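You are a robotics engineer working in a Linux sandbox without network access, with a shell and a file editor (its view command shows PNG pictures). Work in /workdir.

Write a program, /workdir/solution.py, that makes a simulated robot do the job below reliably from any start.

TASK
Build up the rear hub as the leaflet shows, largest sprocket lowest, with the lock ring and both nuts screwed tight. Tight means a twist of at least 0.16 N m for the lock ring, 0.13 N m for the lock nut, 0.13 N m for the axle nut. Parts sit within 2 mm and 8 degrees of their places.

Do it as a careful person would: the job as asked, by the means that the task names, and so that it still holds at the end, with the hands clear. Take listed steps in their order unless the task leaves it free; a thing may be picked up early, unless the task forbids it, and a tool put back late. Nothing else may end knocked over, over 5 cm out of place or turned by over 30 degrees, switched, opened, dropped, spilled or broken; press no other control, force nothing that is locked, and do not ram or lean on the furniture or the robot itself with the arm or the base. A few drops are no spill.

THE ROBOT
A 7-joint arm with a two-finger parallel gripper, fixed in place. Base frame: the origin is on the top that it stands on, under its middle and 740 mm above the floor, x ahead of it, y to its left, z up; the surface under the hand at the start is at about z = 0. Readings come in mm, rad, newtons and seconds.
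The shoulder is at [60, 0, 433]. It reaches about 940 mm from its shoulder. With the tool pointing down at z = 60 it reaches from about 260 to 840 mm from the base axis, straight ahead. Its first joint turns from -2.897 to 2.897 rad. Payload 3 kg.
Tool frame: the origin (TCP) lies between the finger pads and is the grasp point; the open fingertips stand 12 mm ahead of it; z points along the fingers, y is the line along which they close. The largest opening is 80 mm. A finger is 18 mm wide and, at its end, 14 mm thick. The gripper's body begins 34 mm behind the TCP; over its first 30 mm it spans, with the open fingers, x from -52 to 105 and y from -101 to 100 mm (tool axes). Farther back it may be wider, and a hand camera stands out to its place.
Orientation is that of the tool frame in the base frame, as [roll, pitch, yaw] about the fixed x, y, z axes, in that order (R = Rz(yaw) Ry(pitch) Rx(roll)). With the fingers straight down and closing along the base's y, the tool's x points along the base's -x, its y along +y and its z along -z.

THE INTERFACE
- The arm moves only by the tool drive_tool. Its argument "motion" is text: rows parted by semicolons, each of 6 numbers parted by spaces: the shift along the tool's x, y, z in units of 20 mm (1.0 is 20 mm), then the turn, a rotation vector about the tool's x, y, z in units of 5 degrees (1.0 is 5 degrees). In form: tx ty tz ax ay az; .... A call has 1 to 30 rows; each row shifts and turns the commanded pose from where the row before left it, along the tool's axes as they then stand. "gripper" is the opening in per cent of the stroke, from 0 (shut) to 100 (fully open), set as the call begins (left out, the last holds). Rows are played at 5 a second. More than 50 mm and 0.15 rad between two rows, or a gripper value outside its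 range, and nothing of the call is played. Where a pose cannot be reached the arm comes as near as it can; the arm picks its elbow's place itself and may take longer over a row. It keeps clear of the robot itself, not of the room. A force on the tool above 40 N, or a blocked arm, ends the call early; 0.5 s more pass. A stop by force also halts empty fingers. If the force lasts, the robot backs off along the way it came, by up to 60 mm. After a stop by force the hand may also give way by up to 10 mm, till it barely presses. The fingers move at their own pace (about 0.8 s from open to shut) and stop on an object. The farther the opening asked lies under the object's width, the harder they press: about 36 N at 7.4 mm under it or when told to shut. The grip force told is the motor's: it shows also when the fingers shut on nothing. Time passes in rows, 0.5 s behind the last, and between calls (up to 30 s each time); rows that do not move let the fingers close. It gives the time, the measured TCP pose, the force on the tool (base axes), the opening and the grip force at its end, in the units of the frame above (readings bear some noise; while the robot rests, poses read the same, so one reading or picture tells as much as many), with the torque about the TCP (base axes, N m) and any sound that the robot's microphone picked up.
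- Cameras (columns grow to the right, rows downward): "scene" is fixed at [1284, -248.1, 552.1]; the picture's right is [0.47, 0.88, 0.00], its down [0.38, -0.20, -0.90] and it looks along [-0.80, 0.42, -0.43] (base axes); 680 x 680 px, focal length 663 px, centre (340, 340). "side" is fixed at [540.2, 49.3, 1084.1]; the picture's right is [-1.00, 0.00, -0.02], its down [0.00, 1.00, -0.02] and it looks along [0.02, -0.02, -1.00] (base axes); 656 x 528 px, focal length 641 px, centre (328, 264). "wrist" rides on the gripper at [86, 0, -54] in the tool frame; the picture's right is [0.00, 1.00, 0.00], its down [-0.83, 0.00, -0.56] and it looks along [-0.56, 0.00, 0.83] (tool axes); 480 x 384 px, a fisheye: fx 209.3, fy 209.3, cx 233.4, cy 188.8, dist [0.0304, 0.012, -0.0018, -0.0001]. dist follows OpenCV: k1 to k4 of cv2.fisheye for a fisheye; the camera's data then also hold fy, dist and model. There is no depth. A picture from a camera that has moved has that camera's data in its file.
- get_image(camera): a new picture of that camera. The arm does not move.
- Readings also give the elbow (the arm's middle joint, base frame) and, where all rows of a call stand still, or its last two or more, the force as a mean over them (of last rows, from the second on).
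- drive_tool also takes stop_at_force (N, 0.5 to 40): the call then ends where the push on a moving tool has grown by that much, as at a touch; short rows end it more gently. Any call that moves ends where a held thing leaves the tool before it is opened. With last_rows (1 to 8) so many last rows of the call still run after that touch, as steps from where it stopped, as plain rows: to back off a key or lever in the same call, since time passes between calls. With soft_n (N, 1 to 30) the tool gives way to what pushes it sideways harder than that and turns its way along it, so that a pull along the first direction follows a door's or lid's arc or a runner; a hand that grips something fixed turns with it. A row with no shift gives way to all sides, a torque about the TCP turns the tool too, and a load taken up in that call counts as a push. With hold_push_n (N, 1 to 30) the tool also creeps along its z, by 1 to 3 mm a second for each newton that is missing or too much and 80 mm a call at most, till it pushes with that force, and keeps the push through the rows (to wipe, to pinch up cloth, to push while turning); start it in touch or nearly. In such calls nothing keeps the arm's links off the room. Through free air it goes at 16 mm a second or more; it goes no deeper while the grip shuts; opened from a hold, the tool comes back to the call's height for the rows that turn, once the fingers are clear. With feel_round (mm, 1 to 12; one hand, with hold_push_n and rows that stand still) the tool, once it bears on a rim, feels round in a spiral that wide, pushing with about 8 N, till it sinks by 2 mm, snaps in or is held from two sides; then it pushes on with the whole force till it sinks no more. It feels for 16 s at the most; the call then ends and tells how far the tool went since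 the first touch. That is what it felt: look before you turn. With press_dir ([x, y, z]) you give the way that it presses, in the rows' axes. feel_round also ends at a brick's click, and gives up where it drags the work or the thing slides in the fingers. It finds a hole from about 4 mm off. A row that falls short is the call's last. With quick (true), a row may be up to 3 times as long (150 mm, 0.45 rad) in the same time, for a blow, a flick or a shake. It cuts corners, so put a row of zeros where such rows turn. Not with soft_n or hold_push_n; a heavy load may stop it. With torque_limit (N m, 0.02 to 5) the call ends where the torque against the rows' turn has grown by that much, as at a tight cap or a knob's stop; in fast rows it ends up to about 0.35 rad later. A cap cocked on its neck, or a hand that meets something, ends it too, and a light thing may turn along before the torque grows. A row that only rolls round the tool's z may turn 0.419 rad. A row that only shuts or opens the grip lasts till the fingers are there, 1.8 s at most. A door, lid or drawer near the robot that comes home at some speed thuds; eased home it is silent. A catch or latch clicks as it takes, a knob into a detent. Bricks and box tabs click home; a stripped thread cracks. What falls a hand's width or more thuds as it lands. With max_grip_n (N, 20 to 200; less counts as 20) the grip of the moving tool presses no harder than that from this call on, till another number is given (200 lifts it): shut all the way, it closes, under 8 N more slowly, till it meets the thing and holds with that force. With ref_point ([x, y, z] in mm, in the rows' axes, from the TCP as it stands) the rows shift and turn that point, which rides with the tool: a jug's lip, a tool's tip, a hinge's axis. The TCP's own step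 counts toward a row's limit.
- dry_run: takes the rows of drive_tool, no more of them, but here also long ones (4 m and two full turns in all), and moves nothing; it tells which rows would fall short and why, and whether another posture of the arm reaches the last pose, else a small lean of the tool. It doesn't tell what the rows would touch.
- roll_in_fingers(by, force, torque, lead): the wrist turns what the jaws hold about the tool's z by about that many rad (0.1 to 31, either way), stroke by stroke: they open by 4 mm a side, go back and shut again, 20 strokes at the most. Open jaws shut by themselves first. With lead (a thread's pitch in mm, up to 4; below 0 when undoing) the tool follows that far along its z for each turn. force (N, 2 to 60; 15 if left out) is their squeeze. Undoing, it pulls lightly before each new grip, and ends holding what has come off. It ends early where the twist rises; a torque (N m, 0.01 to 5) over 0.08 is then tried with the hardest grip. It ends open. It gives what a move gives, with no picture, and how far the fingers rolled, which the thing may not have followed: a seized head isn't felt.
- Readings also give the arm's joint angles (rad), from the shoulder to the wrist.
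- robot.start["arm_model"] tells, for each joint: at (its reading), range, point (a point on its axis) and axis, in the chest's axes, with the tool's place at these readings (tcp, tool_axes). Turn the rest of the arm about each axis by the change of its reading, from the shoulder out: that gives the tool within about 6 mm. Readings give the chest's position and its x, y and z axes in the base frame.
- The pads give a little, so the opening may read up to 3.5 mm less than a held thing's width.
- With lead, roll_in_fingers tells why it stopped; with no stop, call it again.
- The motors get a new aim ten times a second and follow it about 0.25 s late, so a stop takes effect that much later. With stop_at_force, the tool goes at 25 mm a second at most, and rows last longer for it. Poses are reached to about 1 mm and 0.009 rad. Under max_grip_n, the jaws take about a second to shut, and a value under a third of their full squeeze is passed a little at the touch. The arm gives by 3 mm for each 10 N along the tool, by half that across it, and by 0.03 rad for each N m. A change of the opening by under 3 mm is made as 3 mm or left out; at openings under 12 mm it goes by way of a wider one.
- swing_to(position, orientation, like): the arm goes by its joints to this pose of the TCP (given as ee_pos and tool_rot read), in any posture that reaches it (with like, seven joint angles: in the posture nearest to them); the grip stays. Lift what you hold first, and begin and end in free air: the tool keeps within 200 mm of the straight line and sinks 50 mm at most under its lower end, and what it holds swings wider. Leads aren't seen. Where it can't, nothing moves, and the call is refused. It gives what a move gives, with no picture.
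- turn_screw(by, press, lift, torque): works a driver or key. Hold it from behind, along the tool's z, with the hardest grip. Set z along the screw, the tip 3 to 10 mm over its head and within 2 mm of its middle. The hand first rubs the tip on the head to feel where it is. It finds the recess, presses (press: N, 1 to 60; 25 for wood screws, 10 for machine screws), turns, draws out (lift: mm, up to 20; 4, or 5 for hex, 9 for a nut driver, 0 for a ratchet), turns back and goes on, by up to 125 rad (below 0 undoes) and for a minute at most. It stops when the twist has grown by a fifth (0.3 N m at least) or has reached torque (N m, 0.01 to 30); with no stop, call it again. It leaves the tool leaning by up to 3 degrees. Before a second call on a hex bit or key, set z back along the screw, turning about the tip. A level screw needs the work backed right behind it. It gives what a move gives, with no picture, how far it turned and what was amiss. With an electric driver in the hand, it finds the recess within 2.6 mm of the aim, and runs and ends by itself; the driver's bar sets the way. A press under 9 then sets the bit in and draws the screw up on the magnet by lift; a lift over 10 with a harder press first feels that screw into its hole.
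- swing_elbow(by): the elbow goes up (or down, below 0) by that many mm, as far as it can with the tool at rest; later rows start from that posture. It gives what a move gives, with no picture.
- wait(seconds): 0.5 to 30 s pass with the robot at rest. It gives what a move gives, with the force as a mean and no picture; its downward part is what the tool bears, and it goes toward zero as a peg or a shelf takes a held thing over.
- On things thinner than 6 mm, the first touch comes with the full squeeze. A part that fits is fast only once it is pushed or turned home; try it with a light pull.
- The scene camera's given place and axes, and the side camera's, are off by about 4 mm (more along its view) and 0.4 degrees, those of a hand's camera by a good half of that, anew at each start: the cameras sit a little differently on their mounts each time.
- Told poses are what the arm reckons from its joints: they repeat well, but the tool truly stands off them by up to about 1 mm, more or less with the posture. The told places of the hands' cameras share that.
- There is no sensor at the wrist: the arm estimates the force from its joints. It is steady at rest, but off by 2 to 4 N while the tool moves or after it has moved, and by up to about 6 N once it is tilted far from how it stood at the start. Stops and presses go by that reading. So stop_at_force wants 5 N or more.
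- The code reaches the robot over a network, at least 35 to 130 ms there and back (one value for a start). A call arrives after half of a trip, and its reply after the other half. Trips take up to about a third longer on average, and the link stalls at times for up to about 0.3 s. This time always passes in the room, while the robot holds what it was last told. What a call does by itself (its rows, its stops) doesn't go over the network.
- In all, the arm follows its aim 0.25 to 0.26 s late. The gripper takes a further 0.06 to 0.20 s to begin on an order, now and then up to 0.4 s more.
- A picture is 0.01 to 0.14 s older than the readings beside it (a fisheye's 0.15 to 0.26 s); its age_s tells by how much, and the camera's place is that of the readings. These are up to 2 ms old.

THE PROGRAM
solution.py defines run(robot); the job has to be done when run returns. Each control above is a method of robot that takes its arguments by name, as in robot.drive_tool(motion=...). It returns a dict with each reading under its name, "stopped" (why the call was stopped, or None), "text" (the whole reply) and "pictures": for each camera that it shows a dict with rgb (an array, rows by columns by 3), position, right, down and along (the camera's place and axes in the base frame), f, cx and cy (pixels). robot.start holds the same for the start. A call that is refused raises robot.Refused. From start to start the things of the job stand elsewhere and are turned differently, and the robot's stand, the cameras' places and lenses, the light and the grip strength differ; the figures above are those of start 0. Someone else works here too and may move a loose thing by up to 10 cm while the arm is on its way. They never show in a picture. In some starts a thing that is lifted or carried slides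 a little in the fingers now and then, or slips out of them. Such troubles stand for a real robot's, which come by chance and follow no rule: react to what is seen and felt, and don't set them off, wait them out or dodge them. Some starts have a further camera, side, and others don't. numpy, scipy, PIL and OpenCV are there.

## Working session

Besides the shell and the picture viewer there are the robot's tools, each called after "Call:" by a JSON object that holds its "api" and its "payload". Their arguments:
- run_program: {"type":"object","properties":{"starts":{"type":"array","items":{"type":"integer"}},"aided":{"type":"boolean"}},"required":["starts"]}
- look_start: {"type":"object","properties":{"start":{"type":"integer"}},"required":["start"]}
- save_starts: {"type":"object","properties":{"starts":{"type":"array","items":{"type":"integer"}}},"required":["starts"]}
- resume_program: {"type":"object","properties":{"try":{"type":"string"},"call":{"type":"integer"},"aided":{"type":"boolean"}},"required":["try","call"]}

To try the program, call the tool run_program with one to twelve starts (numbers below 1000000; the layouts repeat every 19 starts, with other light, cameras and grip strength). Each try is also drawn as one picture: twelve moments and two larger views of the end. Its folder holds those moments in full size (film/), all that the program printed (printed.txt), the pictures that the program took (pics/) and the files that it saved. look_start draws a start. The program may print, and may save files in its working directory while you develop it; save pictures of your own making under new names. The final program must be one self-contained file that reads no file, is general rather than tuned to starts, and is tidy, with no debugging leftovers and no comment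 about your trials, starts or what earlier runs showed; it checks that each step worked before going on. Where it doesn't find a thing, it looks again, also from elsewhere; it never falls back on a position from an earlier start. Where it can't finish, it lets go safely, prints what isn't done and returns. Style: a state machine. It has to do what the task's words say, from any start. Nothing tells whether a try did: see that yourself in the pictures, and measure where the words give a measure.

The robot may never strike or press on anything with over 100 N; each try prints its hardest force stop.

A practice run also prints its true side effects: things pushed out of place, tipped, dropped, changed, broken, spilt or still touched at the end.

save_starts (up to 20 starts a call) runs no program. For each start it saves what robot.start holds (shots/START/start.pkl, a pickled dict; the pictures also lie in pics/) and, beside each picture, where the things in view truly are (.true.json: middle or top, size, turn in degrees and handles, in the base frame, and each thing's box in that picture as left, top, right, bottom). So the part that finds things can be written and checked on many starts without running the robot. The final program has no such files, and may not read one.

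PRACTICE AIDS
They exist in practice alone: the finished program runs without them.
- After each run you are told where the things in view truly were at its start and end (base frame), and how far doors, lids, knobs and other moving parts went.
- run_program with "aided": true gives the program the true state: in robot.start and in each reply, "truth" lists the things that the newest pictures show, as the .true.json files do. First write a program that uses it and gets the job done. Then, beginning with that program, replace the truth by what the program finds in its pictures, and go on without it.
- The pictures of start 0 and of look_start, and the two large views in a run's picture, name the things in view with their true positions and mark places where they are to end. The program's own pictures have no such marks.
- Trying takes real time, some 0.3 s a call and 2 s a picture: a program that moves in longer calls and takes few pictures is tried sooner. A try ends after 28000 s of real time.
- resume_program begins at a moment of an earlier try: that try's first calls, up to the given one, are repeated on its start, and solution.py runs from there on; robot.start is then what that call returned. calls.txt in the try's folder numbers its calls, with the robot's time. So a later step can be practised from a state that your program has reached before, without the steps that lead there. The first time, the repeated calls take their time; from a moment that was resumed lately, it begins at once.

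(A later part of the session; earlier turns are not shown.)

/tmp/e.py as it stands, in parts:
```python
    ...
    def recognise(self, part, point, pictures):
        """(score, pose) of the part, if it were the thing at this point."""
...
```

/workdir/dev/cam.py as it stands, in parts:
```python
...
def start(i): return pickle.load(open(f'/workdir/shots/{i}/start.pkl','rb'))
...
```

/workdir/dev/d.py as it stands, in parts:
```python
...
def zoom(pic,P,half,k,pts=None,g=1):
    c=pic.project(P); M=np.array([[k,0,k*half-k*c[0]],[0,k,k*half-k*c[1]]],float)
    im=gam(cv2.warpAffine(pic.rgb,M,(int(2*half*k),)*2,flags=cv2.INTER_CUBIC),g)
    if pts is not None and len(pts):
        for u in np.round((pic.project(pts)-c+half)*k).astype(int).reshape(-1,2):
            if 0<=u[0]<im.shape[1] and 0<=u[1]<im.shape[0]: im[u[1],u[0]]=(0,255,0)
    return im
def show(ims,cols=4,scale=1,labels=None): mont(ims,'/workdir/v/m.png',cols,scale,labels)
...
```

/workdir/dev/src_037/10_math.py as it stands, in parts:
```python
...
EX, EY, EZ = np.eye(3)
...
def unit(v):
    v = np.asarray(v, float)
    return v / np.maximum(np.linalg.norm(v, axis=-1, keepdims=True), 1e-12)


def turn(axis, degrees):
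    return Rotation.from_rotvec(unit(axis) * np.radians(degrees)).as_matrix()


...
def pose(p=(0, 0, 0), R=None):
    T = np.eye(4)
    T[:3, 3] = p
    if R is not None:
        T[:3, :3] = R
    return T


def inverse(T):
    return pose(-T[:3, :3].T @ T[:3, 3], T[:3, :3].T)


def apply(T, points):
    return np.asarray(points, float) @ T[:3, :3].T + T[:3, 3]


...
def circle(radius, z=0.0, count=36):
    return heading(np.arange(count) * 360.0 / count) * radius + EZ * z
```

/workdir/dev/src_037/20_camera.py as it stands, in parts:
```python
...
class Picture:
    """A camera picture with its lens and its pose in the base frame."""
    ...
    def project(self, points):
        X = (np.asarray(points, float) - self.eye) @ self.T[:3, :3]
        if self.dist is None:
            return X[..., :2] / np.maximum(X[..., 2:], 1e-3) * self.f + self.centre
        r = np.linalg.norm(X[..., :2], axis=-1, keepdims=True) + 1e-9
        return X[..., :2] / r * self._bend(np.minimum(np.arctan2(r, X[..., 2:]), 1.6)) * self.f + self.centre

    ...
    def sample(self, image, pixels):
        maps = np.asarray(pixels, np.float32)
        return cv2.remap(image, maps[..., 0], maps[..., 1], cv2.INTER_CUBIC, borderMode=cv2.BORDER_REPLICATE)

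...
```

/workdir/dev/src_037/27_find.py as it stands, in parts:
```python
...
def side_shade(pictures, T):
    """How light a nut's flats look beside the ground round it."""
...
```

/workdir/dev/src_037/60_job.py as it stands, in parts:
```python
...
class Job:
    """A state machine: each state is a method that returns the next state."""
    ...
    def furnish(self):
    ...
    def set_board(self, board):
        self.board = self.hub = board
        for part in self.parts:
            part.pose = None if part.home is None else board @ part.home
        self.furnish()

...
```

```bash
cd /workdir && sed -n 600,900p src/60_job.py
```

```text
        opening, most = min(80, width + (8 if across else 10)), self.rim_reach(7) if across and not part.small else 4.5
        reaches, balls = np.r_[np.linspace(most, 3.5, 3), part.below + 1.7], hand_balls(opening)
        for towards, side, lean in itertools.product(valleys(part), (90,) if across else (90, -90), leans):
            grips = np.array([grip_at(part, towards, side, lean, reach) for reach in reaches])
            tools = part.pose @ grips
            tools[-1, 2, 3] += 3
            free = np.flatnonzero(self.room.hand_clearance(tools, balls, (part.name,)) > (1.5, 1.5, 1.5, 0.5 if pressing else np.inf))
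            stretch = self.arm.kin.stretch(tools[0])
            if len(free) and stretch < 0.995:
                rated.append(((0, 0.1, 0.3, 0.8)[free[0]] + abs(lean - leans[0]) / 30 + 10 * max(0, stretch - 0.9), grips[free[0]]))
        return rated, width, opening

    def rate_pinches(self):
        part = self.part
        grips = [face_grip(part, around, flip) for around in range(0, 360, 10) for flip in (1, -1)]
        clear = self.room.hand_clearance(part.pose @ np.array(grips), hand_balls(14), (part.name,))
        return [(1 + (part.pose @ grip)[2, 2], grip) for grip, room in zip(grips, clear) if room > 2], 2 * part.below, 14

    def fallen_grips(self):
        """The kinds of grip for a thin part that has left its holder, the most useful first."""
        part, leaned, upright = self.part, (45, 53, 60, 38), (0, 10, -10, 20, -20, 30)
        if part.kind in ('cog', 'spacer'):
            yield self.rate_leaned(diameter_grip, leaned[:3])
        if part.disc:
            yield self.rate_pinches()
        if part.kind == 'plate':
            yield self.rate_leaned(edge_grip, leaned)
        else:
            yield self.rate_leaned(diameter_grip, upright, True)
        if not part.small:
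            yield self.rate_leaned(edge_grip, upright, True)
        if part.disc:
            yield self.rate_leaned(edge_grip, leaned, True)

    def take_fallen(self):
        """Take a disc, a spacer or the washer as it lies; every third time, with the next best kind of grip."""
        arm, part = self.arm, self.part
        self.grabs += 1
        plans = ((self.plan_small(grips, opening), width, opening) for grips, width, opening in self.fallen_grips())
        plans = list(itertools.islice((found for found in plans if found[0]), 1 + (self.grabs % 3 == 0)))
        if not plans:
            return self.shove
        plan, width, opening = plans[-1]
        note('fallen', len(plans), width)
        arm.grip(opening)
        T = self.aim_at(self.look_twice(plan[0]), (1.5, 1.5, 1, 2, 2, 2 if part.disc else 0.01), plan[1])
        note('grip', plan[1][:3, 3], plan[1][:3, 2], 'tool z', T[:3, 2])
        if self.hand_room(T) < -4.5:
            return self.take_fallen
        arm.approach(T @ pose((0, 0, -25)))
        last_way = -3.5 * T[:3, 2] if width < 3 else 3.5 * EZ
        arm.settle(shifted(T, last_way), 0.35, -7 * T[:3, 2])
        stopped = arm.drive(shifted(arm.aim, -last_way), step=1, stop_at_force=6)
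        note('touch', stopped, arm.T[:3, 3] - T[:3, 3], arm.reply['force'])
        self.close_on(width, 90 if T[2, 3] > 100 else 60)
        return self.carry

    def shove(self):
        """Push a part that offers no grip towards open ground with the shut fingers."""
        arm, part, options = self.arm, self.part, []
        centre, rim, balls = part.pose[:3, 3], apply(part.pose, circle(part.radius, 0, 24)), hand_balls(0)
        outward, body = unit(centre - apply(self.board, (0, -30, 0))), balls[balls[:, 2] < -30]
        for point in RNG.choice(rim, 2000) if centre[2] < 100 else ():
            way, lean = heading(bearing(centre - point) + RNG.uniform(-65, 65)), RNG.uniform(0, 35)
            R = turn(heading(RNG.uniform(0, 360)), lean) @ turn(EZ, RNG.uniform(0, 360)) @ DOWN
            start = pose(point - 20 * way - 12 * R[:, 2], R)
            low = max(point[2] - 3, ground(apply(inverse(self.board), point)) + 0.8)
            start[2, 3] += low - (apply(start, balls[:, :3])[:, 2] - balls[:, 3]).min()
            above, end = start @ pose((0, 0, -45)), shifted(start, 40 * way)
            down, along = ([between(start, T, share) for share in (0, 0.25, 0.5, 0.75, 1)] for T in (above, end))
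            checks = ((along[::-2], balls, (part.name,), 0.5), (down, balls, (), 0.5), (along, balls, (part.name,), 0.5),
                      (down + along, body, (), 5))
            if all(self.room.hand_clearance(poses, hand, skip).min() > margin for poses, hand, skip, margin in checks):
                there = np.vstack([rim[::3], centre + circle(30, 105, 8)]) + 30 * way
                crowded = np.clip(15 - self.room.distance(there, ('table', 'board', part.name)), 0, 30).mean()
                options.append((crowded / 4 + 0.3 * way @ outward + lean / 100 + RNG.uniform(0, 0.3), [above, start, end]))
        above, start, end = poses = arm.choose(options)[1]
        arm.grip(0)
        arm.go(poses)
        if not arm.drive(start, step=3, stop_at_force=6):
            arm.drive(end, step=3, stop_at_force=8)
            arm.move(start, step=15)
        arm.move(above)
        part.pose = shifted(part.pose, 0.75 * (end - start)[:3, 3])
        raise Trouble('the %s offers no grip' % part.name)

    def plan_slot(self, opening):
        """The way down into a free slot with the held disc, and back out of it."""
        arm, part = self.arm, self.part
        up, options = bearing(-self.held[2, :2]), []
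        slots = [other for other in self.parts if other.disc and (other is part or other in self.stack)]
        for slot, yaw, off in itertools.product(slots, (0, 180), (0, -15, 15, -30, 30)):
            standing = pose((*slot.home[:2, 3], 9 + part.radius), turn(EZ, yaw) @ turn(EX, 90) @ turn(EZ, 90 - up + off))
            T = self.board @ standing @ inverse(self.held)
            poses = [shifted(T, 45 * EZ), T, T @ pose((0, 0, -35))]
            if self.room.hand_clearance(poses, hand_balls(opening)).min() > 1.5:
                options.append(((slot.radius - part.radius) / 40 + abs(off) / 40 + 0.1 * gap(T, arm.T)[1], poses))
        return arm.choose(options)[1]

    def stand_in_slot(self):
        """Stand a disc that can't be threaded as it is held in a free slot, to take it anew."""
        arm, part = self.arm, self.part
        self.misfits = -1
        if not self.is_pinched():
            self.measure_held([arm.look()])
        opening = min(80, self.width + 10)
        poses = self.plan_slot(opening)
        arm.go(poses)
        T, across, height, error = poses[1], self.board[:3, 1], 28, 0.0
        foot = (T @ self.held)[:3, 3] - part.radius * EZ
        untried = []
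        for _ in range(40):
            untried = untried or sorted(np.arange(-3.6, 3.7, 0.3), key=abs)
            shift = untried[0] - error
            arm.move(shifted(arm.aim, 3 * EZ), shifted(T, shift * across + height * EZ))
            arm.push(height + 4, 5)
            reached, height = (apply(arm.T @ inverse(T), foot) - foot) @ across, arm.T[2, 3] - T[2, 3] + 3
            note('slot', untried[0], reached, height - 3, arm.reply['force'], arm.opening)
            if height < 14.5:
                break
            untried, error = [place for place in untried if abs(place - reached) > 0.18], (error + reached - shift) / 2
        else:
            arm.move(poses[0])
            raise Trouble('the %s does not go into a slot' % part.name)
        part.pose = arm.T @ self.held
        arm.grip(opening)
        self.let_go()
        arm.move(arm.aim @ pose((0, 0, -35)), step=15)
        return self.locate

    def stages(self):
        """(cost, point of the board)s where the held part can be laid down: the thin ones go on top of holders."""
        part = self.part
        if not part.small:
            blocks = [(0.2 * i, (*other.home[:2, 3], 25)) for i, other in enumerate(self.parts[:2]) if other in self.stack]
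            return blocks + [(0.1, (x, 40.5, 28)) for x in (147.5, 222.5) if part.kind == 'plate']
        points = apply(self.board, [(x, y, 16) for x, y in STAGES])
        return [(max(0, 60 - room) / 30, (x, y, BOARD_TOP))
                for (x, y), point, room in zip(STAGES, points, self.room.distance(points, ('table', 'board')))
                if room > 35 and self.arm.kin.stretch(pose(point, DOWN)) < 0.95]

    def stand_up(self):
        """Set the held part down at a place where it can be taken well; one that is stood on its rim must not roll off the bench."""
        arm, part = self.arm, self.part
        _, tool = standing_pose(part, inverse(self.held), hand_balls(arm.opening))
        opening, on_rim, options = min(80, self.width + 13), abs((tool @ self.held)[2, 2]) < 0.5, []
        for (cost, point), yaw in itertools.product(self.stages(), range(0, 360, 30)):
            T = self.board @ pose(point, turn(EZ, yaw)) @ tool
            clear = self.room.hand_clearance([shifted(T, height * EZ) for height in (5, 20, 40)], hand_balls(opening))
            cost += on_rim * (1.5 * abs(T[:3, 1] @ self.board[:3, 1]) - point[1] / 100)
            if clear.min() > 4:
                options.append((cost + np.dot(gap(T, arm.T), (0.002, 0.1)) + max(0, 25 - clear[-1]) / 25, [shifted(T, 40 * EZ), T]))
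        above, T = arm.choose(options)[1]
        arm.go([above, T])
        arm.settle(shifted(T, 4 * EZ), 0.5)
        stopped = arm.push(4.5, 5, 1)
        note('set down', stopped, arm.T[:3, 3] - T[:3, 3])
        laid = arm.T @ self.held
        if on_rim:
            arm.grip(self.width + 3, 8)
        arm.grip(opening)
        self.let_go()
        arm.rise(35)
        self.presses += 1
        if not part.small:
            part.pose = laid
            return self.locate
        if not self.identify(laid[:3, 3], [part]) or self.presses > 4:
            raise Trouble('the %s does not stand where it was put' % part.name)
        return self.fetch

    def carry(self):
        """Go on with what is in the hand."""
        part = self.part
        lean = angle_between(self.held[:3, 2], -EZ)
        if self.doubts > 1 or self.misfits > 4:
            return self.put_aside
        if part.small:
            return self.onto_axle if lean < 5.7 else self.stand_up
        if self.is_pinched():
            return self.thread_plate if part.kind == 'plate' and self.misfits < 1 else self.stand_in_slot
        if lean < 34.5:
            return self.stand_up
        return self.stand_in_slot if part.disc and (self.width < part.radius or self.misfits > 1) else self.thread_ring

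    def let_go(self):
        self.held, self.arm.load, self.arm.level = None, np.zeros((0, 4)), False

    # ------------------------------------------------------------ states: onto the axle

    def measure_small(self, picture):
        """Where a small part sits in the fingers; its size is left free, so that it tells nothing of the depth.
        Tells whether it is there at all: the jaws hardly feel the soft seal."""
        part, held = self.part, self.held

        def place(x):
            return pose(held[:3, 3] + x[:3], rotmat(np.radians(x[3:6])) @ held[:3, :3])

        sight = Sight(picture, part.shape, lambda x: picture.tool @ place(x) @ np.diag([1 + x[6]] * 3 + [1]),
                      self.blockers(picture, part.name))
        spin = 4 if part.kind == 'nut' else 0.01
        close, wide = (Fit([sight], (0.3 * size, 0.5, 0.7 * size, 1, 2 * size, spin, 0.03), search=3000) for size in (1, 4))
        note('held', close, place(close.x)[:3, 3])
        note('wide', wide, place(wide.x)[:3, 3])
        if wide.score > max(0.35, close.score + 0.08):
            self.held = place(wide.x * (1, 0, 1, 0, 1, 1, 0))
        elif close.score > 0.3:
            self.held = place(close.x * (1, 0, 1, 0, 0, 1, 0))
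        return not part.soft or self.arm.reply['finger_force'] > 1.5 or max(close.score, wide.score) > 0.25

    def onto_axle(self):
        """Bring a small part over the axle's tip, and look at both."""
        arm, part = self.arm, self.part
        above, options = TIP + part.below + 5, []
        for phase, roll in itertools.product(range(0, 360, 30), (-90, 90)):
            poses = [self.tool_for(above, phase + roll), self.tool_for(above, phase), self.tool_for(part.seat, phase)]
            options.append((0.1 * gap(poses[0], arm.T)[1], poses, phase))
        _, poses, part.phase = arm.choose(options)
        pictures = self.look_twice(poses)
        self.measure_hub(pictures)
        if not self.measure_small(pictures[-1]):
            raise Trouble('the %s is not in the hand' % part.name)
        return self.slide_on

    def slide_on(self):
        """Push the part down the axle; where it lands on the tip, feel round for it."""
        arm, part = self.arm, self.part
        into_freehub = part.seat < COLLAR
        entry = (RIM if into_freehub else TIP) + part.below
        if into_freehub:
            arm.move(self.tool_for(TIP + part.below + 5, part.phase), self.tool_for(entry + 8, part.phase), step=20)
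        arm.settle(self.tool_for(entry + 2.5, part.phase))
        stopped = arm.push(entry + 3.5 - part.seat)
        note('pushed', stopped, self.held_on_hub(), 'entry', entry, 'seat', part.seat, arm.reply['force'], arm.opening)
        if self.held_on_hub()[2] > entry + (1.5 if into_freehub else -4):
            arm.feel(3 + min(self.setbacks, 2))
            note('felt', self.held_on_hub(), arm.reply['stopped'][:60])
            if self.held_on_hub()[2] > entry + (1.5 if into_freehub else -3):
                raise Trouble('the %s does not go on' % part.name)
        part.pose = arm.T @ self.held
        arm.grip(self.small_opening())
        self.let_go()
        on_thread = part.twist and part.pose[2, 3] - self.hub[2, 3] < part.seat + 9
        return self.screw_down if on_thread else self.check_on_axle

    def over_axle(self, height):
        """The tool pointing down the axle with its fingertips at this height, rolled as it is now."""
        return pose(apply(self.hub, (0, 0, height + 12)), axes(-EZ, self.arm.aim[:3, 0]))

    def screw_down(self):
        """Run the ring or nut down its thread until the twist rises, and tighten it well past what is asked.
        Jaws that slip over a tight nut's corners roll on without a stop."""
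        arm, part = self.arm, self.part
        height, reach = part.pose[2, 3] - self.hub[2, 3], min(part.below, part.above) - 1.5
        felt, why, part.tight = 0, '', 0.0
        for _ in range(8):
            arm.settle(self.over_axle(max(height, part.seat) - reach), 0.5, 2 * EZ)
            firm = 'twist' in why
            by, force, torque = (0.6, 40, part.twist + 0.14) if firm else (15, 15, part.twist + 0.05)
            rolled, why = arm.roll(by, force, torque)
            note('rolled', rolled, why, 'height', height, 'tcp', apply(inverse(self.hub), arm.T[:3, 3]))
            height -= rolled * THREAD_PITCH / (2 * np.pi)
            if 'twist' in why:
                felt, part.tight = felt + 1, max(part.tight, torque)
            if felt == 2 or 'nothing' in why or (felt and not firm and not why):
                break
        return self.check_on_axle

    def find_on_axle(self, picture):
        """(score, height) of a small part on the axle: on its seat unless it shows clearly higher up."""
        part, found = self.part, []
        blockers = self.blockers(picture, part.name)
        spins = (0, 20, 40) if part.kind == 'nut' else (0,)
        for height, spin in itertools.product(np.arange(part.seat, TIP + part.below, 2.5), spins):
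            start = self.hub @ pose((0, 0, height), turn(EZ, spin))
            tilt = 0.5 if height == part.seat else 4
            sight = Sight(picture, part.shape, lambda x, T=start: T @ nudge(x), blockers)
            fit = Fit([sight], (0.2, 0.2, 1, tilt, tilt, 8), search=400, rounds=2)
            found.append((fit.score + 0.06 * (height == part.seat), height + fit.x[2]))
        note('on axle', max(found), np.array([f[0] for f in found]))
        return max(found)

    def check_on_axle(self):
        arm, part = self.arm, self.part
        arm.grip(max(arm.opening, 45))
        arm.move(self.over_axle(TIP + 8), step=25, rest=1)
        picture = arm.look()
        part.pose = self.hub @ pose((0, 0, part.seat))
        self.furnish()
        self.measure_hub([picture])
        score, height = self.find_on_axle(picture)
        if score < 0.38:
            raise Trouble('the %s is not on the axle' % part.name)
        part.pose = self.hub @ pose((0, 0, height))
        if height < part.seat + 1.5 and (part.tight or not part.twist):
            return self.count_in
        self.presses += 1
        if self.presses > 4:
            raise Trouble('the %s does not go home' % part.name)
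        return self.screw_down if part.twist else self.press_down_axle
```

```bash
cd /workdir && cat dev/t31.py | head -70; cat dev/build.sh; cat dev/x12.py
```

```text
exec(open('/workdir/dev/t14.py').read().split("if __name__")[0])
import re
def at_state(r,call):
    s=pickle.load(open(f'/workdir/runs/{r}/state_{call:04d}.pkl','rb'))
    class R: Refused=Exception; start=cam.start(int(r.split('start')[1])%19)
    j=Job(R); by={p.name:p for p in j.parts}; a=j.arm
    j.__dict__.update({k:s[k] for k in ('leaflet','width','setbacks','last','misfits') if k in s}); j.set_board(s['board']); j.hub=s['hub']; j.held=s['held']; j.part=by.get(s['part']); j.stack=[by[n] for n in s['stack']]
    for n,(T,ph) in s['parts'].items(): by[n].pose=T; by[n].phase=ph
    a.mount=s['mount']; a.aim=a.T=s['aim']; a.load=s['load']; a.level=s['level']; a.q=s.get('q',a.q); j.furnish(); return j
def pics_before(r,call,k=2):
    out=[]
    for l in open(f'/workdir/runs/{r}/log.txt'):
        m=re.search(r' c(\d+) +pic (\d+) wrist',l)
        if m and int(m.group(1))<=call: out.append(int(m.group(2)))
    return [snap(r,n) for n in out[-k:]]
if __name__=='__main__':
    ims=[]
    for r,c in (('018_start38',380),('018_start44',172),('018_start53',138),('018_start50',138)):
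        j=at_state(r,c); P=j.part.pose
        if P is None: continue
        print(r,j.part.name,P[:3,3],apply(inverse(j.board),P[:3,3]),'axis',P[:3,2],'dist',np.linalg.norm(P[:3,3]-j.arm.kin.shoulder),j.arm.kin.shoulder)
        ims+=[zoom(p,P[:3,3],60,2.5,None,.6) for p in pics_before(r,c)]
    show(ims,4)
#!/bin/bash
cd /workdir
python - "$@" <<'P'
import glob,re,sys
s=''.join(open(f).read() for f in sorted(glob.glob('src/*.py')))
states=sorted(set(re.findall(r'(?:return|:|else|state =) self\.(\w+)(?=[,}\s]|$)',s[s.index('class Job'):]))&set(re.findall(r'def (\w+)\(self\):',s[s.index('class Job'):])))
states=sorted(set(states)|{'recover','take_upright'})
s+='\nSTATES_TO_LOG=%r\n'%states+open('dev/log.py').read()+''.join(open(f).read() for f in sys.argv[1:])
open('solution.py','w').write(s)
P

_np=Job.next_part
def _short(s):
    return None if len(s.stack)>=_UPTO else _np(s)
_UPTO=9
Job.next_part=_short
```

```bash
cd /workdir && cat > dev/t60.py <<'E'
exec(open('/workdir/dev/e.py').read())
import json
def load(f):
    d=json.load(open(f)); d['rgb']=cv2.imread(f[:-4]+'png')[...,::-1]; return Picture(d)
r='/workdir/runs/037_start157/pics/'
ims=[];labels=[]
for n in [644,646,656,665,667,676,678,685,702,709,723,731,737,745,753,871]:
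    p=load(r+f'{n}_wrist.json')
    c=np.array([286,-463,190.]) 
    if n in (665,667):
        T=p.T@inverse(pose((86,0,-54),np.column_stack([[0,1,0],unit([-.826,0,-.563]),unit([-.563,0,.826])]))); c=T[:3,3]+48*T[:3,2]
    ims.append(zoom(p,c,40,3.6,None,.75)); labels.append(str(n))
show(ims,4,1,labels)
E
python dev/t60.py; sed -n 900,950p src/60_job.py; grep -n "def roll" -A28 src/*.py; grep -n "def side_shade" -A25 src/*.py
```

```text
    def press_down_axle(self):
        """Push a part that has caught on the axle down, a fingertip on either side."""
        arm, part = self.arm, self.part
        arm.grip(13)
        arm.settle(self.over_axle(TIP + 3))
        arm.push(TIP + 4 - part.seat - part.above, 10)
        return self.check_on_axle

    def count_in(self):
        self.stack.append(self.part)
        self.furnish()
        return self.next_part

    # ------------------------------------------------------------ states: onto the freehub

    def tool_for(self, height, phase, x=0.0, y=0.0):
        """The tool pose that puts the held part on the hub's axis at this height."""
        return self.hub @ pose((x, y, height), turn(EZ, phase)) @ inverse(self.held)

    def lowest(self, phase, opening, grip=None):
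        """The least height to which the open hand can bring the part."""
        heights = np.arange(RIM + 2, max(self.part.seat, 140), -0.5)
        T = self.hub @ pose(R=turn(EZ, phase)) @ (inverse(self.held) if grip is None else grip)
        clear = self.room.hand_clearance([shifted(T, height * EZ) for height in heights], hand_balls(opening))
        free = np.cumprod(clear > 0.6).astype(bool)
        return heights[free][-1] if free[0] else None

    def plan_threading(self, opening, before, after):
        """Choose from which side the hand brings the part; before and after are its offsets (tool frame)."""
        part, options = self.part, []
        for phase in np.arange(0, 360, SPLINE if part.teeth else 20):
            low = self.lowest(phase, opening)
            if low is not None:
                above, deep = self.tool_for(TIP + 12, phase), self.tool_for(low, phase)
                poses = [above @ pose(before), above, deep, deep @ pose(after), shifted(deep @ pose(after), 70 * EZ)]
                options.append((0.1 * max(0, low - 155) + 0.1 * gap(above, self.arm.T)[1], poses, phase))
        _, poses, part.phase = self.arm.choose(options)
        self.arm.go(poses)

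    def held_on_hub(self):
        """Where the held part's origin is in the hub's frame."""
        return apply(inverse(self.hub), (self.arm.T @ self.held)[:3, 3])

    def work_onto_splines(self, low):
        """Push the held part down the freehub; where it catches, circle and twist it under a light load."""
        arm, part = self.arm, self.part
        arm.settle(self.tool_for(RIM + 3, part.phase))
        slack = arm.aim @ inverse(arm.T)
        x = y = 0.0
        for size in (1.0, 1.4, 1.4, 1.9, 1.9, 2.5, 2.5, None):
src/40_motion.py:114:    def roll(self, by, force, torque):
src/40_motion.py-115-        """Turn what lies between the jaws down a thread; tells how far, and why that ended."""
src/40_motion.py-116-        reply = self._read(self.robot.roll_in_fingers(by=by, force=force, torque=torque, lead=THREAD_PITCH))
src/40_motion.py-117-        self.aim = self.T
src/40_motion.py-118-        return abs(float(reply['fingers rolled'])), reply['stopped'] or ''
src/40_motion.py-119-
src/40_motion.py-120-    def _hand_is_free(self, way):
src/40_motion.py-121-        poses = np.array([between(a, b, share) for a, b in zip(way, way[1:])
src/40_motion.py-122-                          for share in np.linspace(0, 1, int(np.dot(gap(a, b), (1 / 8, 20))) + 2)])
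src/40_motion.py-123-        if self.level and np.abs(poses[:, 2, 0]).max() > max(0.15, *np.abs(poses[[0, -1], 2, 0])) + 0.05:
src/40_motion.py-124-            return False
src/40_motion.py-125-        clear = self.room.hand_clearance(poses, self.balls())
src/40_motion.py-126-        ramp = 2.0 * np.arange(len(poses))
src/40_motion.py-127-        return bool((clear > np.minimum(20, np.minimum(clear[0] - 1 + ramp, clear[-1] - 1 + ramp[::-1]))).all())
src/40_motion.py-128-
src/40_motion.py-129-    def _arm_follows(self, way):
src/40_motion.py-130-        path, ok = self.kin.follow(self.q[None], way)
src/40_motion.py-131-        path = path[0, 1:]
src/40_motion.py-132-        return bool(ok[0] and self.kin.slack(path).min() > 0.15 and self.kin.dexterity(path).min() > 0.08
src/40_motion.py-133-                    and self.room.arm_clearance(path).min() > 15 and abs(path[-1, 2]) < 1.5)
src/40_motion.py-134-
src/40_motion.py-135-    def _straight_is_free(self, poses, via=()):
src/40_motion.py-136-        return self._hand_is_free([self.aim, *via, poses[0]]) and self._arm_follows([self.aim, *via, *poses])
src/40_motion.py-137-
src/40_motion.py-138-    def _low_detours(self, goal):
src/40_motion.py-139-        """Poses by way of which a load may get round the things on the bench without being lifted high."""
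src/40_motion.py-140-        yield []
src/40_motion.py-141-        aside, top = unit(np.cross(EZ, (goal - self.aim)[:3, 3])), max(goal[2, 3], self.aim[2, 3])
src/40_motion.py-142-        for up, out in ((0, 0), (25, 0), (0, 50), (0, -50), (60, 0), (25, 90), (25, -90), (110, 0)) if len(self.load) else ():
src/27_find.py:96:def side_shade(pictures, T):
src/27_find.py-97-    """How light a nut's flats look beside the ground round it."""
src/27_find.py-98-    shades = []
src/27_find.py-99-    for picture in pictures:
src/27_find.py-100-        side = apply(T, circle(8.4, 0, 48))
src/27_find.py-101-        facing = np.argsort(((side - T[:3, 3]) * (side - picture.eye)).sum(1))[:16]
src/27_find.py-102-        flats, around = (np.median(picture.sample(picture.rgb, picture.project(points)[None]).mean(2))
src/27_find.py-103-                         for points in (side[facing], T[:3, 3] + circle(22, -3, 48)))
src/27_find.py-104-        shades.append(flats / max(around, 1))
src/27_find.py-105-    return float(np.mean(shades))
src/27_find.py-106-
src/27_find.py-107-
src/27_find.py-108-class DiscFinder:
src/27_find.py-109-    """Looks for poses in which a disc's face is of one colour, and its bore and surroundings of another."""
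src/27_find.py-110-
src/27_find.py-111-    def __init__(self, part, pictures, blockers):
src/27_find.py-112-        self.part, self.pictures, self.images = part, pictures, []
src/27_find.py-113-        radii = (max(part.radius - 8, 19.2), 19.2, part.radius + 2.5, 13.5)
src/27_find.py-114-        self.points = np.vstack([circle(radius, 0, 14) @ turn(EZ, 13 * i).T for i, radius in enumerate(radii)])
src/27_find.py-115-        for picture, solids in zip(pictures, blockers):
src/27_find.py-116-            rgb = cv2.GaussianBlur(picture.rgb, (0, 0), 0.7)
src/27_find.py-117-            redder, greener = tints(rgb)
src/27_find.py-118-            rows, columns = np.mgrid[:rgb.shape[0]:2, :rgb.shape[1]:2]
src/27_find.py-119-            pixels = np.c_[columns.ravel(), rows.ravel()]
src/27_find.py-120-            shown = picture.holds(pixels) & ~hidden(picture.at_height(pixels, 30), picture.eye, solids, 1.0)
src/27_find.py-121-            shown = cv2.resize(shown.reshape(rows.shape).astype(np.float32), rgb.shape[1::-1])
```

View /workdir/v/m.png

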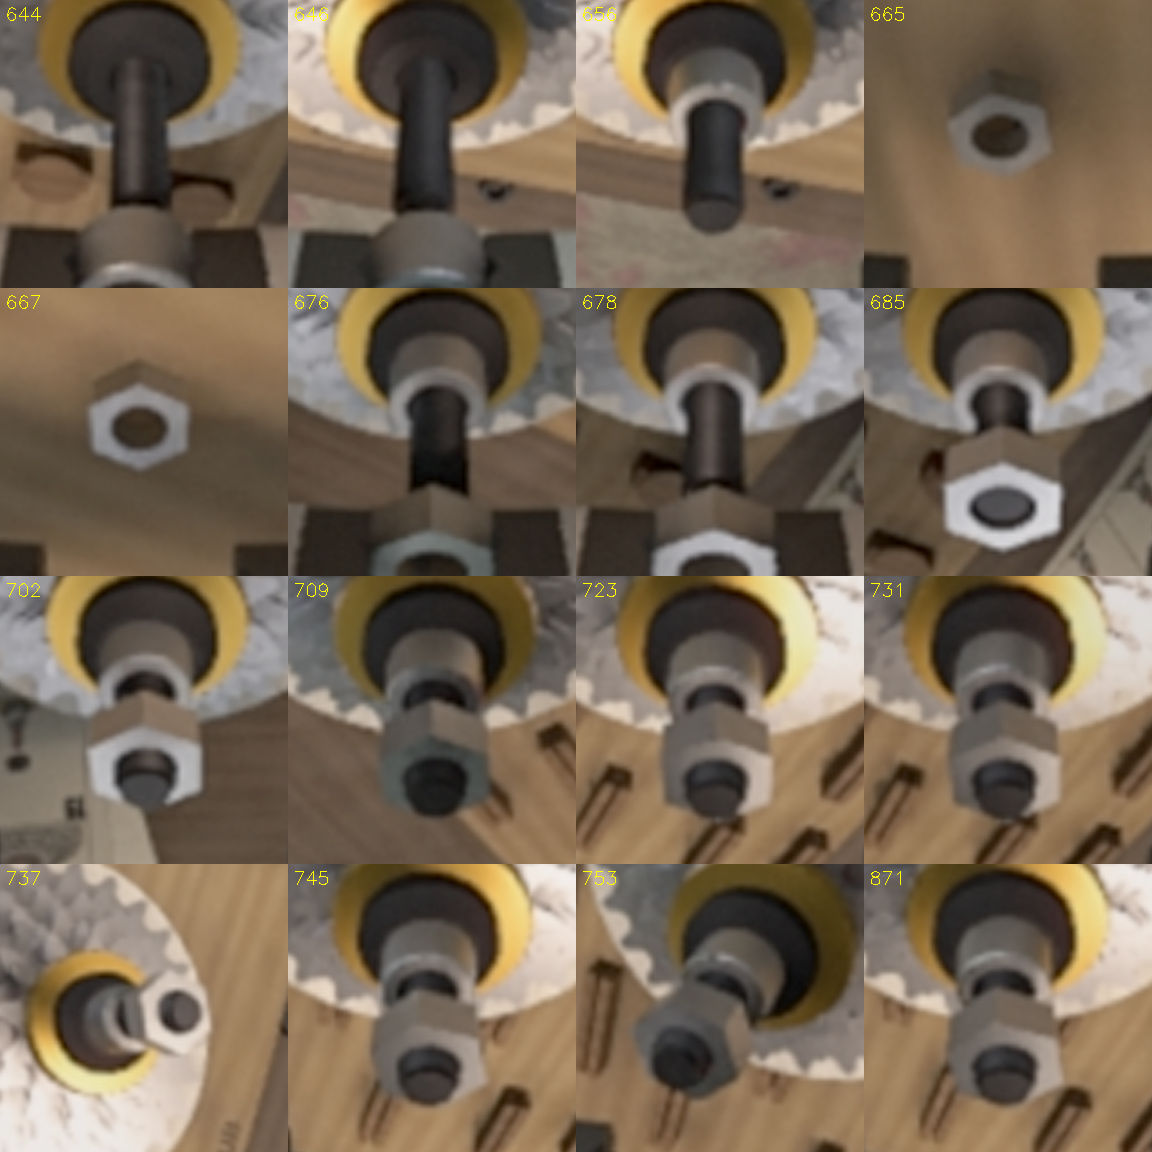

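```bash
cd /workdir && cat > dev/t61.py <<'E'
exec(open('/workdir/dev/e.py').read())
import json
def load(f):
    d=json.load(open(f)); d['rgb']=cv2.imread(f[:-4]+'png')[...,::-1]; return Picture(d)
r='/workdir/runs/037_start157/pics/'
ns=sorted(int(os.path.basename(f).split('_')[0]) for f in glob.glob(r+'*_wrist.json'))
print(ns)
ims=[];labels=[]
for n in ns:
    if 440<n<640:
        p=load(r+f'{n}_wrist.json')
        im=cv2.imread(r+f'{n}_wrist.png')[...,::-1]
        ims.append(np.ascontiguousarray(im[20:300,90:390])); labels.append(str(n))
show(ims,7,0.75,labels)
E
python dev/t61.py; sed -n 1,95p src/27_find.py
```

```text
[0, 2, 5, 9, 11, 13, 16, 24, 26, 40, 42, 45, 56, 63, 66, 79, 82, 84, 98, 109, 120, 123, 125, 131, 136, 138, 150, 152, 154, 163, 173, 183, 185, 188, 194, 197, 199, 209, 211, 213, 225, 235, 245, 247, 249, 254, 263, 275, 277, 279, 288, 296, 307, 309, 312, 317, 325, 333, 335, 337, 342, 349, 358, 360, 362, 368, 376, 383, 385, 388, 396, 403, 409, 411, 413, 419, 425, 435, 437, 439, 444, 446, 448, 450, 457, 459, 461, 463, 469, 471, 476, 478, 480, 482, 488, 490, 492, 494, 501, 503, 520, 522, 525, 527, 538, 540, 555, 562, 564, 573, 575, 584, 590, 592, 598, 600, 606, 608, 610, 616, 619, 621, 623, 629, 631, 634, 636, 644, 646, 656, 665, 667, 676, 678, 685, 702, 709, 723, 731, 737, 739, 745, 751, 753, 760, 766, 768, 774, 781, 783, 789, 793, 795, 802, 808, 810, 816, 820, 822, 829, 835, 837, 845, 849, 851, 858, 862, 864, 871]


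# ---------------------------------------------------------------- finding things

def nudge(x):
    """A small change of pose: shifts in mm, then turns in degrees, about x, y and z."""
    return pose(x[:3], rotmat(np.radians(x[3:6])))


def on_ground(T):
    """The poses near T, by shifts and a turn about the upright."""
    return lambda x: T @ pose(x[:3], turn(EZ, x[3]))


def tints(rgb):
    """How much redder than green, and how much greener than blue, each pixel is (-1 to 1)."""
    r, g, b = np.moveaxis(np.asarray(rgb, np.float32) + 6, -1, 0)
    return (r - g) / (r + g), (g - b) / (g + b)


def top_view(picture, points):
    """The picture's colours at a grid of points, and where it shows them."""
    pixels = picture.project(points)
    shown = picture.holds(pixels) & ((points - picture.eye) @ picture.T[:3, 2] > 0)
    return picture.sample(picture.rgb, np.where(shown[..., None], pixels, 0)), shown


def disc_filter(image, radius, hole=0.0):
    span = np.arange(-int(radius) - 1, int(radius) + 2)
    r = np.hypot(*np.meshgrid(span, span))
    kernel = np.clip(radius - r + 0.5, 0, 1) * (np.clip(r - hole + 0.5, 0, 1) if hole else 1)
    return cv2.filter2D(image.astype(np.float32), -1, (kernel / kernel.sum()).astype(np.float32))


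def find_board(picture, parts):
    """(score, pose) of the board, from the six red spacers and the hub's blue block."""
    cell = 3.0
    grid = np.stack(np.meshgrid(np.arange(-500, 1100, cell), np.arange(-1000, 1000, cell), [27.0]), -1)[:, :, 0]
    rgb, shown = top_view(picture, grid)
    rg, gb = tints(rgb)
    red = np.clip(rg - gb, -0.1, 0.35) * shown
    ring = disc_filter(red, 22 / cell, 16 / cell) - np.maximum(disc_filter(red, 11 / cell), disc_filter(red, 36 / cell, 29 / cell))
    ring = ndimage.maximum_filter(np.clip(ring / 0.15, 0, 1), 3)
    blue = disc_filter(np.clip((-rg - 2 * gb) / 0.15, 0, 1) * (gb < 0.02) * shown, 45 / cell)
    spots = np.array([part.home[:3, 3] for part in parts if part.kind == 'spacer'])
    rows, columns = np.nonzero(blue > 0.1)
    best = (0.0, None)
    for yaw in np.arange(0, 360, 1.5) if len(rows) else ():
        steps = np.round(spots @ turn(EZ, yaw).T / cell).astype(int)
        score = 3 * blue[rows, columns] + sum(ring[(rows + dy) % len(ring), (columns + dx) % ring.shape[1]] for dx, dy, _ in steps)
        i = score.argmax()
        if score[i] > best[0]:
            best = (score[i], pose(grid[rows[i], columns[i]] * (1, 1, 0), turn(EZ, yaw)))
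    return best


def spot_maps(picture, grid, radii):
    """For each look, how much the picture shows such a thing at each point of a millimetre grid."""
    rgb, shown = top_view(picture, grid)
    rgb = cv2.GaussianBlur(rgb, (0, 0), 0.8)
    around = cv2.medianBlur(rgb, 61)
    redder, greener = np.subtract(tints(rgb), tints(around))
    lighter = np.log((rgb.sum(2) + 20.0) / (around.sum(2) + 20.0))
    greyer = np.hypot(*tints(around)) - np.hypot(*tints(rgb))
    evidence = {
        'gold': np.maximum((greener - 0.04) / 0.12, (lighter - 0.2) / 0.25),
        'red': (redder - greener - 0.05) / 0.15,
        'black': -lighter / 0.7 - 0.15 + np.clip(greyer / 0.25, -0.5, 0.4),
        'grey': np.maximum(lighter / 0.6, -lighter / 1.5) + greyer / 0.12 - 0.15}
    maps = {}
    for look, radius in radii.items():
        image = np.clip(evidence[look], 0, 1)
        on_it = disc_filter(image, radius, (0.8 if look == 'red' else 0.55) * radius)
        maps[look] = on_it - 1.5 * disc_filter(image, 1.25 * radius + 9, 1.25 * radius + 3)
    return maps, np.clip(unit(picture.eye - grid)[..., 2] - 0.6, 0, 1) * shown


def find_spots(pictures, blockers, board, radii):
    """(score, look, point) of the small things that the pictures show on the bench, the clearest first."""
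    flat = np.stack(np.meshgrid(np.arange(-440.0, 480), np.arange(TABLE_EDGE, 220.0), [0.0]), -1)[:, :, 0]
    grid = apply(board, flat + EZ * (ndimage.uniform_filter(ground(flat), 21) + 7)[..., None])
    views = [spot_maps(picture, grid, radii) for picture in pictures]
    spots = []
    for look, radius in radii.items():
        best = np.max([maps[look] * (weight > 0) for maps, weight in views], 0)
        peaks = (best == ndimage.maximum_filter(best, int(1.5 * radius))) & (best > 0.2)
        points = grid[peaks]
        scores = np.array([ndimage.maximum_filter(maps[look], 7)[peaks] for maps, _ in views])
        weights = np.array([weight[peaks] * ~hidden(points, picture.eye, solids, 1.0)
                            for (_, weight), picture, solids in zip(views, pictures, blockers)])
        means = (scores * weights).sum(0) / (weights.sum(0) + 0.03)
        spots += [(score, look, point) for score, point in zip(means, points) if score > 0.15]
    return sorted(spots, key=lambda spot: -spot[0])
```

View /workdir/v/m.png

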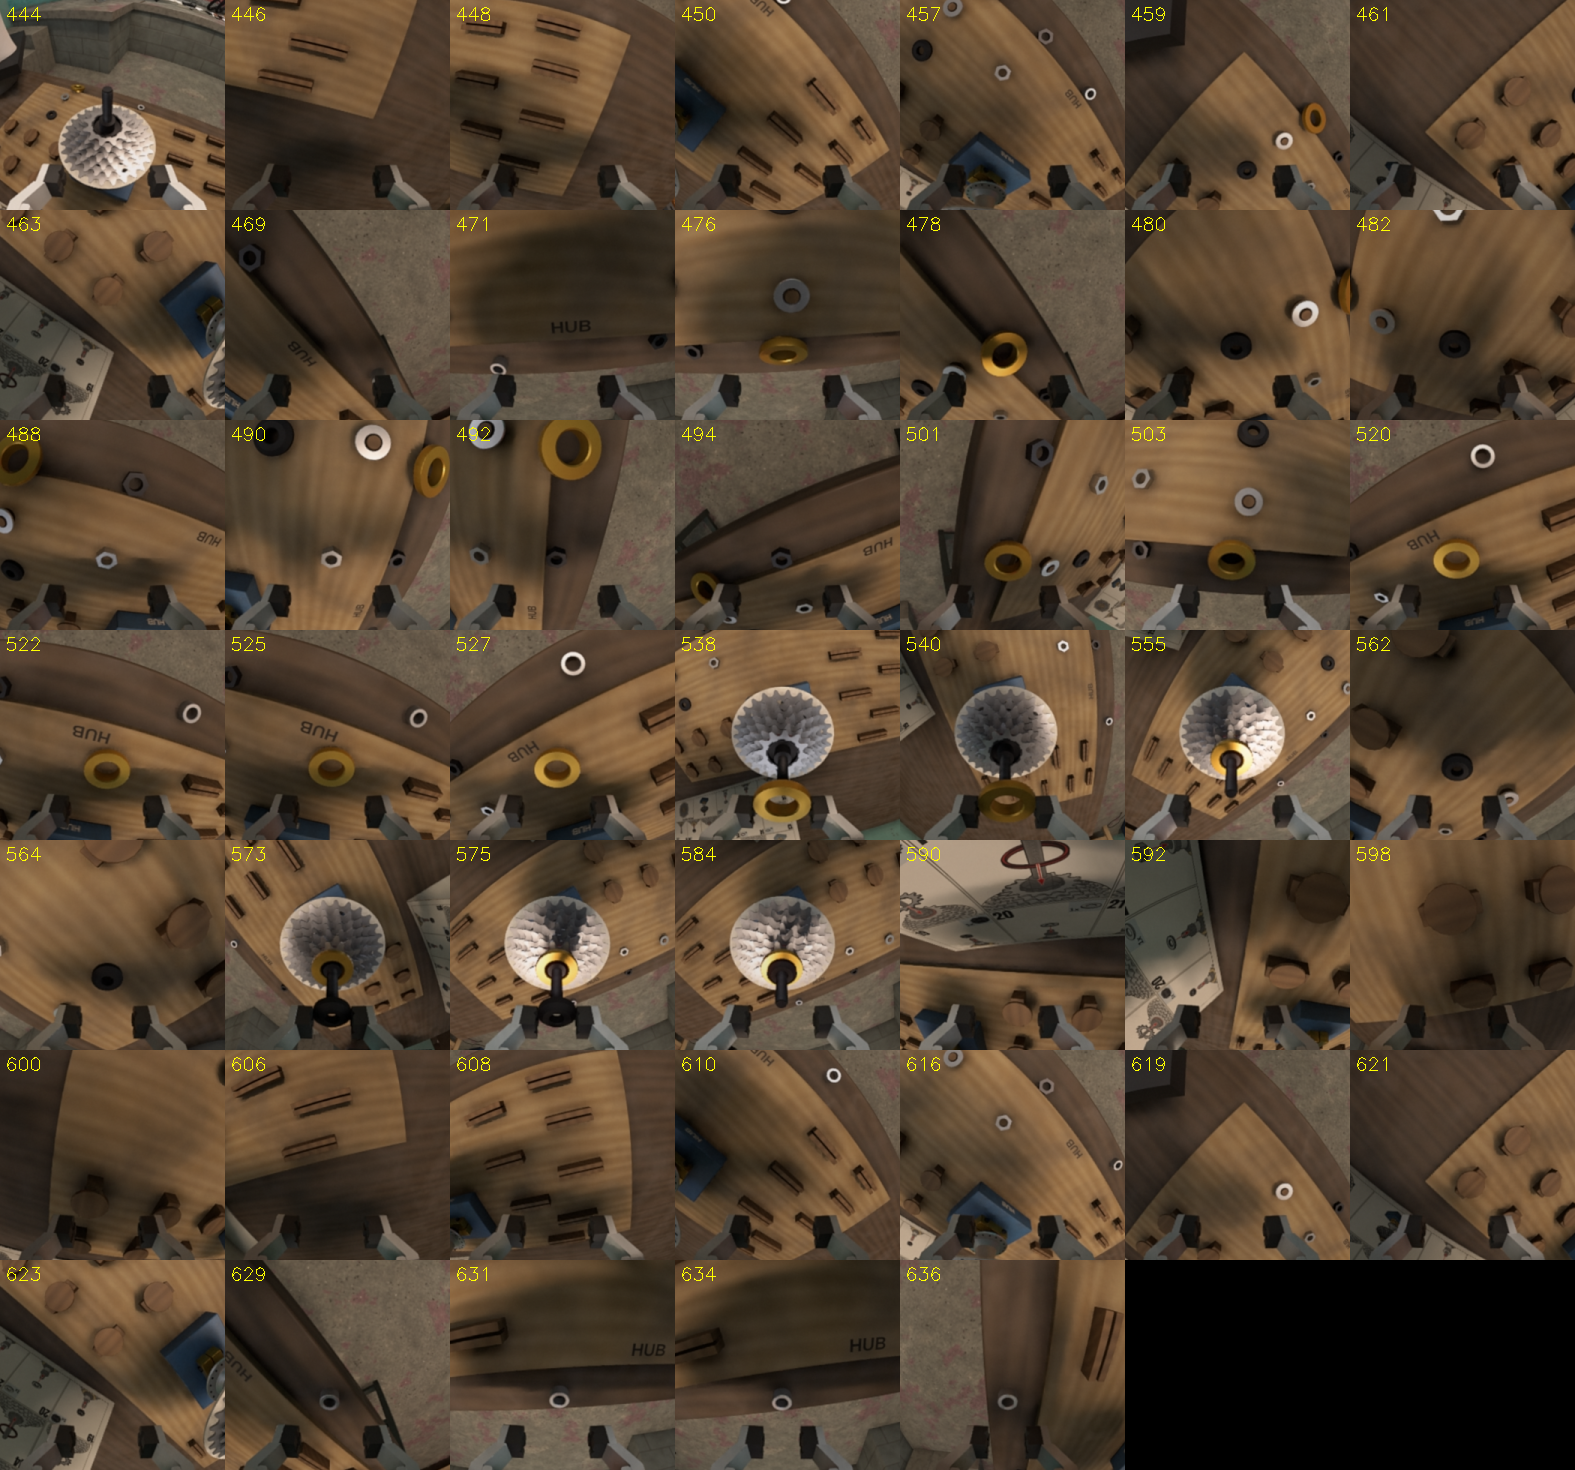

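```bash
cd /workdir && cat > dev/t62.py <<'E'
exec(open('/workdir/dev/e.py').read())
import json
def load(f):
    d=json.load(open(f)); d['rgb']=cv2.imread(f[:-4]+'png')[...,::-1]; return Picture(d)
r='/workdir/runs/037_start157/pics/'
class R: Refused=Exception; start=cam.start(157%19)
j=Job(R); j.set_board(pose((286,-463,0),turn(EZ,135)))
j.stack=[p for p in j.parts if p.home is not None]; j.furnish()
nut=[p for p in j.parts if p.name=='axle nut'][0]; j.part=nut
def note(*a): print(*a)
N=pose((86,0,-54),np.column_stack([[0,1,0],unit([-.826,0,-.563]),unit([-.563,0,.826])]))
ims=[]
for a,b in ((488,490),(492,494)):
    ps=[load(r+f'{n}_wrist.json') for n in (a,b)]
    T=ps[0].T@inverse(N); pt=T[:3,3]+48*T[:3,2]
    for p in ps: p.tool=p.T@inverse(N)
    print(a,pt,apply(inverse(j.board),pt))
    for cand in j.parts[-6:]:
        if cand.name=='lock nut': continue
        s,T=j.recognise(cand,pt,ps); print('==',cand.name,s,T[:3,3],T[2,2], side_shade(ps,T) if cand.kind=='nut' else '')
        if cand.kind=='nut':
            for p in ps:
                side = apply(T, circle(8.4, 0, 48))
                facing = np.argsort(((side - T[:3, 3]) * (side - p.eye)).sum(1))[:16]
                print([np.median(p.sample(p.rgb, p.project(points)[None]).mean(2)) for points in (side[facing], T[:3, 3] + circle(22, -3, 48), apply(T,circle(6.8,4,48)))])
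    ims+=[zoom(p,pt,30,6,None,.75) for p in ps]
show(ims,4)
E
python dev/t62.py 2>&1 | grep -v "flat\|other\|either"; grep -h " shade " runs/*/log.txt | awk '{print $NF}' | sort -n | awk '{printf "%.2f ",$1}'; grep -n "nut" src/25_parts.py
```

```text
488 [ 310.69 -314.23   16.04] [  87.74 -122.65   16.04]
Traceback (most recent call last):
  File "/workdir/dev/t62.py", line 20, in <module>
    s,T=j.recognise(cand,pt,ps); print('==',cand.name,s,T[:3,3],T[2,2], side_shade(ps,T) if cand.kind=='nut' else '')
        ~~~~~~~~~~~^^^^^^^^^^^^
  File "/workdir/src/60_job.py", line 322, in recognise
  File "/workdir/src/60_job.py", line 313, in best
    return sorted(results, key=lambda result: -result[0])[:count]
           ~~~~~~^^^^^^^^^^^^^^^^^^^^^^^^^^^^^^^^^^^^^^^^
  File "/workdir/src/60_job.py", line 322, in <genexpr>
  File "/workdir/src/60_job.py", line 307, in fit_from
    sights = [Sight(picture, part.shape, lambda x: T @ nudge(x), solids) for picture, solids in zip(pictures, blockers)]
              ~~~~~^^^^^^^^^^^^^^^^^^^^^^^^^^^^^^^^^^^^^^^^^^^^^^^^^^^^^
  File "/workdir/src/22_fit.py", line 134, in __init__
    self.blockers = list(blockers) + picture_hand(picture)
                                     ~~~~~~~~~~~~^^^^^^^^^
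  File "/workdir/src/22_fit.py", line 124, in picture_hand
    y = sorted((side * (picture.opening / 2 + y0), side * (picture.opening / 2 + y1)))
                        ~~~~~~~~~~~~~~~~^~~
TypeError: unsupported operand type(s) for /: 'NoneType' and 'int'
0.10 0.11 0.12 0.13 0.15 0.16 0.17 0.17 0.17 0.17 0.17 0.18 0.18 0.18 0.18 0.18 0.18 0.18 0.18 0.18 0.18 0.18 0.18 0.18 0.18 0.18 0.18 0.19 0.19 0.19 0.19 0.19 0.19 0.19 0.19 0.19 0.20 0.20 0.20 0.20 0.20 0.20 0.20 0.20 0.21 0.21 0.21 0.21 0.21 0.21 0.21 0.22 0.22 0.22 0.22 0.22 0.23 0.24 0.24 0.24 0.24 0.25 0.25 0.25 0.26 0.26 0.27 0.27 0.27 0.29 0.29 0.29 0.29 0.30 0.30 0.31 0.32 0.33 0.35 0.35 0.36 0.38 0.42 0.46 0.47 0.48 0.48 0.49 0.49 0.50 0.51 0.55 0.55 0.58 0.58 0.58 0.58 0.59 0.59 0.59 0.60 0.60 0.60 0.61 0.62 0.62 0.62 0.63 0.65 0.65 0.65 0.65 0.66 0.66 0.66 0.66 0.67 0.67 0.67 0.67 0.67 0.68 0.68 0.69 0.69 0.69 0.70 0.70 0.71 0.71 0.71 0.71 0.72 0.72 0.72 0.72 0.72 0.73 0.73 0.75 0.75 0.76 0.77 0.77 0.78 0.79 0.79 0.79 0.80 0.80 0.80 0.80 0.82 0.83 0.85 0.85 0.85 0.86 0.86 0.86 0.87 0.88 0.89 0.91 0.96 0.96 0.97 1.00 1.34 1.71 3.61 29:def nut_shape(height):
67:        self.disc, self.small = kind in ('plate', 'cog'), kind in ('ring', 'nut')
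91:        Part('lock nut', 'nut', nut_shape(8), 8.5, 191.4, None, 4.0, look='grey', twist=0.13, reach=2.0),
94:        Part('axle nut', 'nut', nut_shape(8), 8.5, 201.5, None, 4.0, look='grey', twist=0.13, reach=2.0)]
```

View /workdir/v/m.png

```text
The path /workdir/v/m.png does not exist. Please provide a valid path.
```

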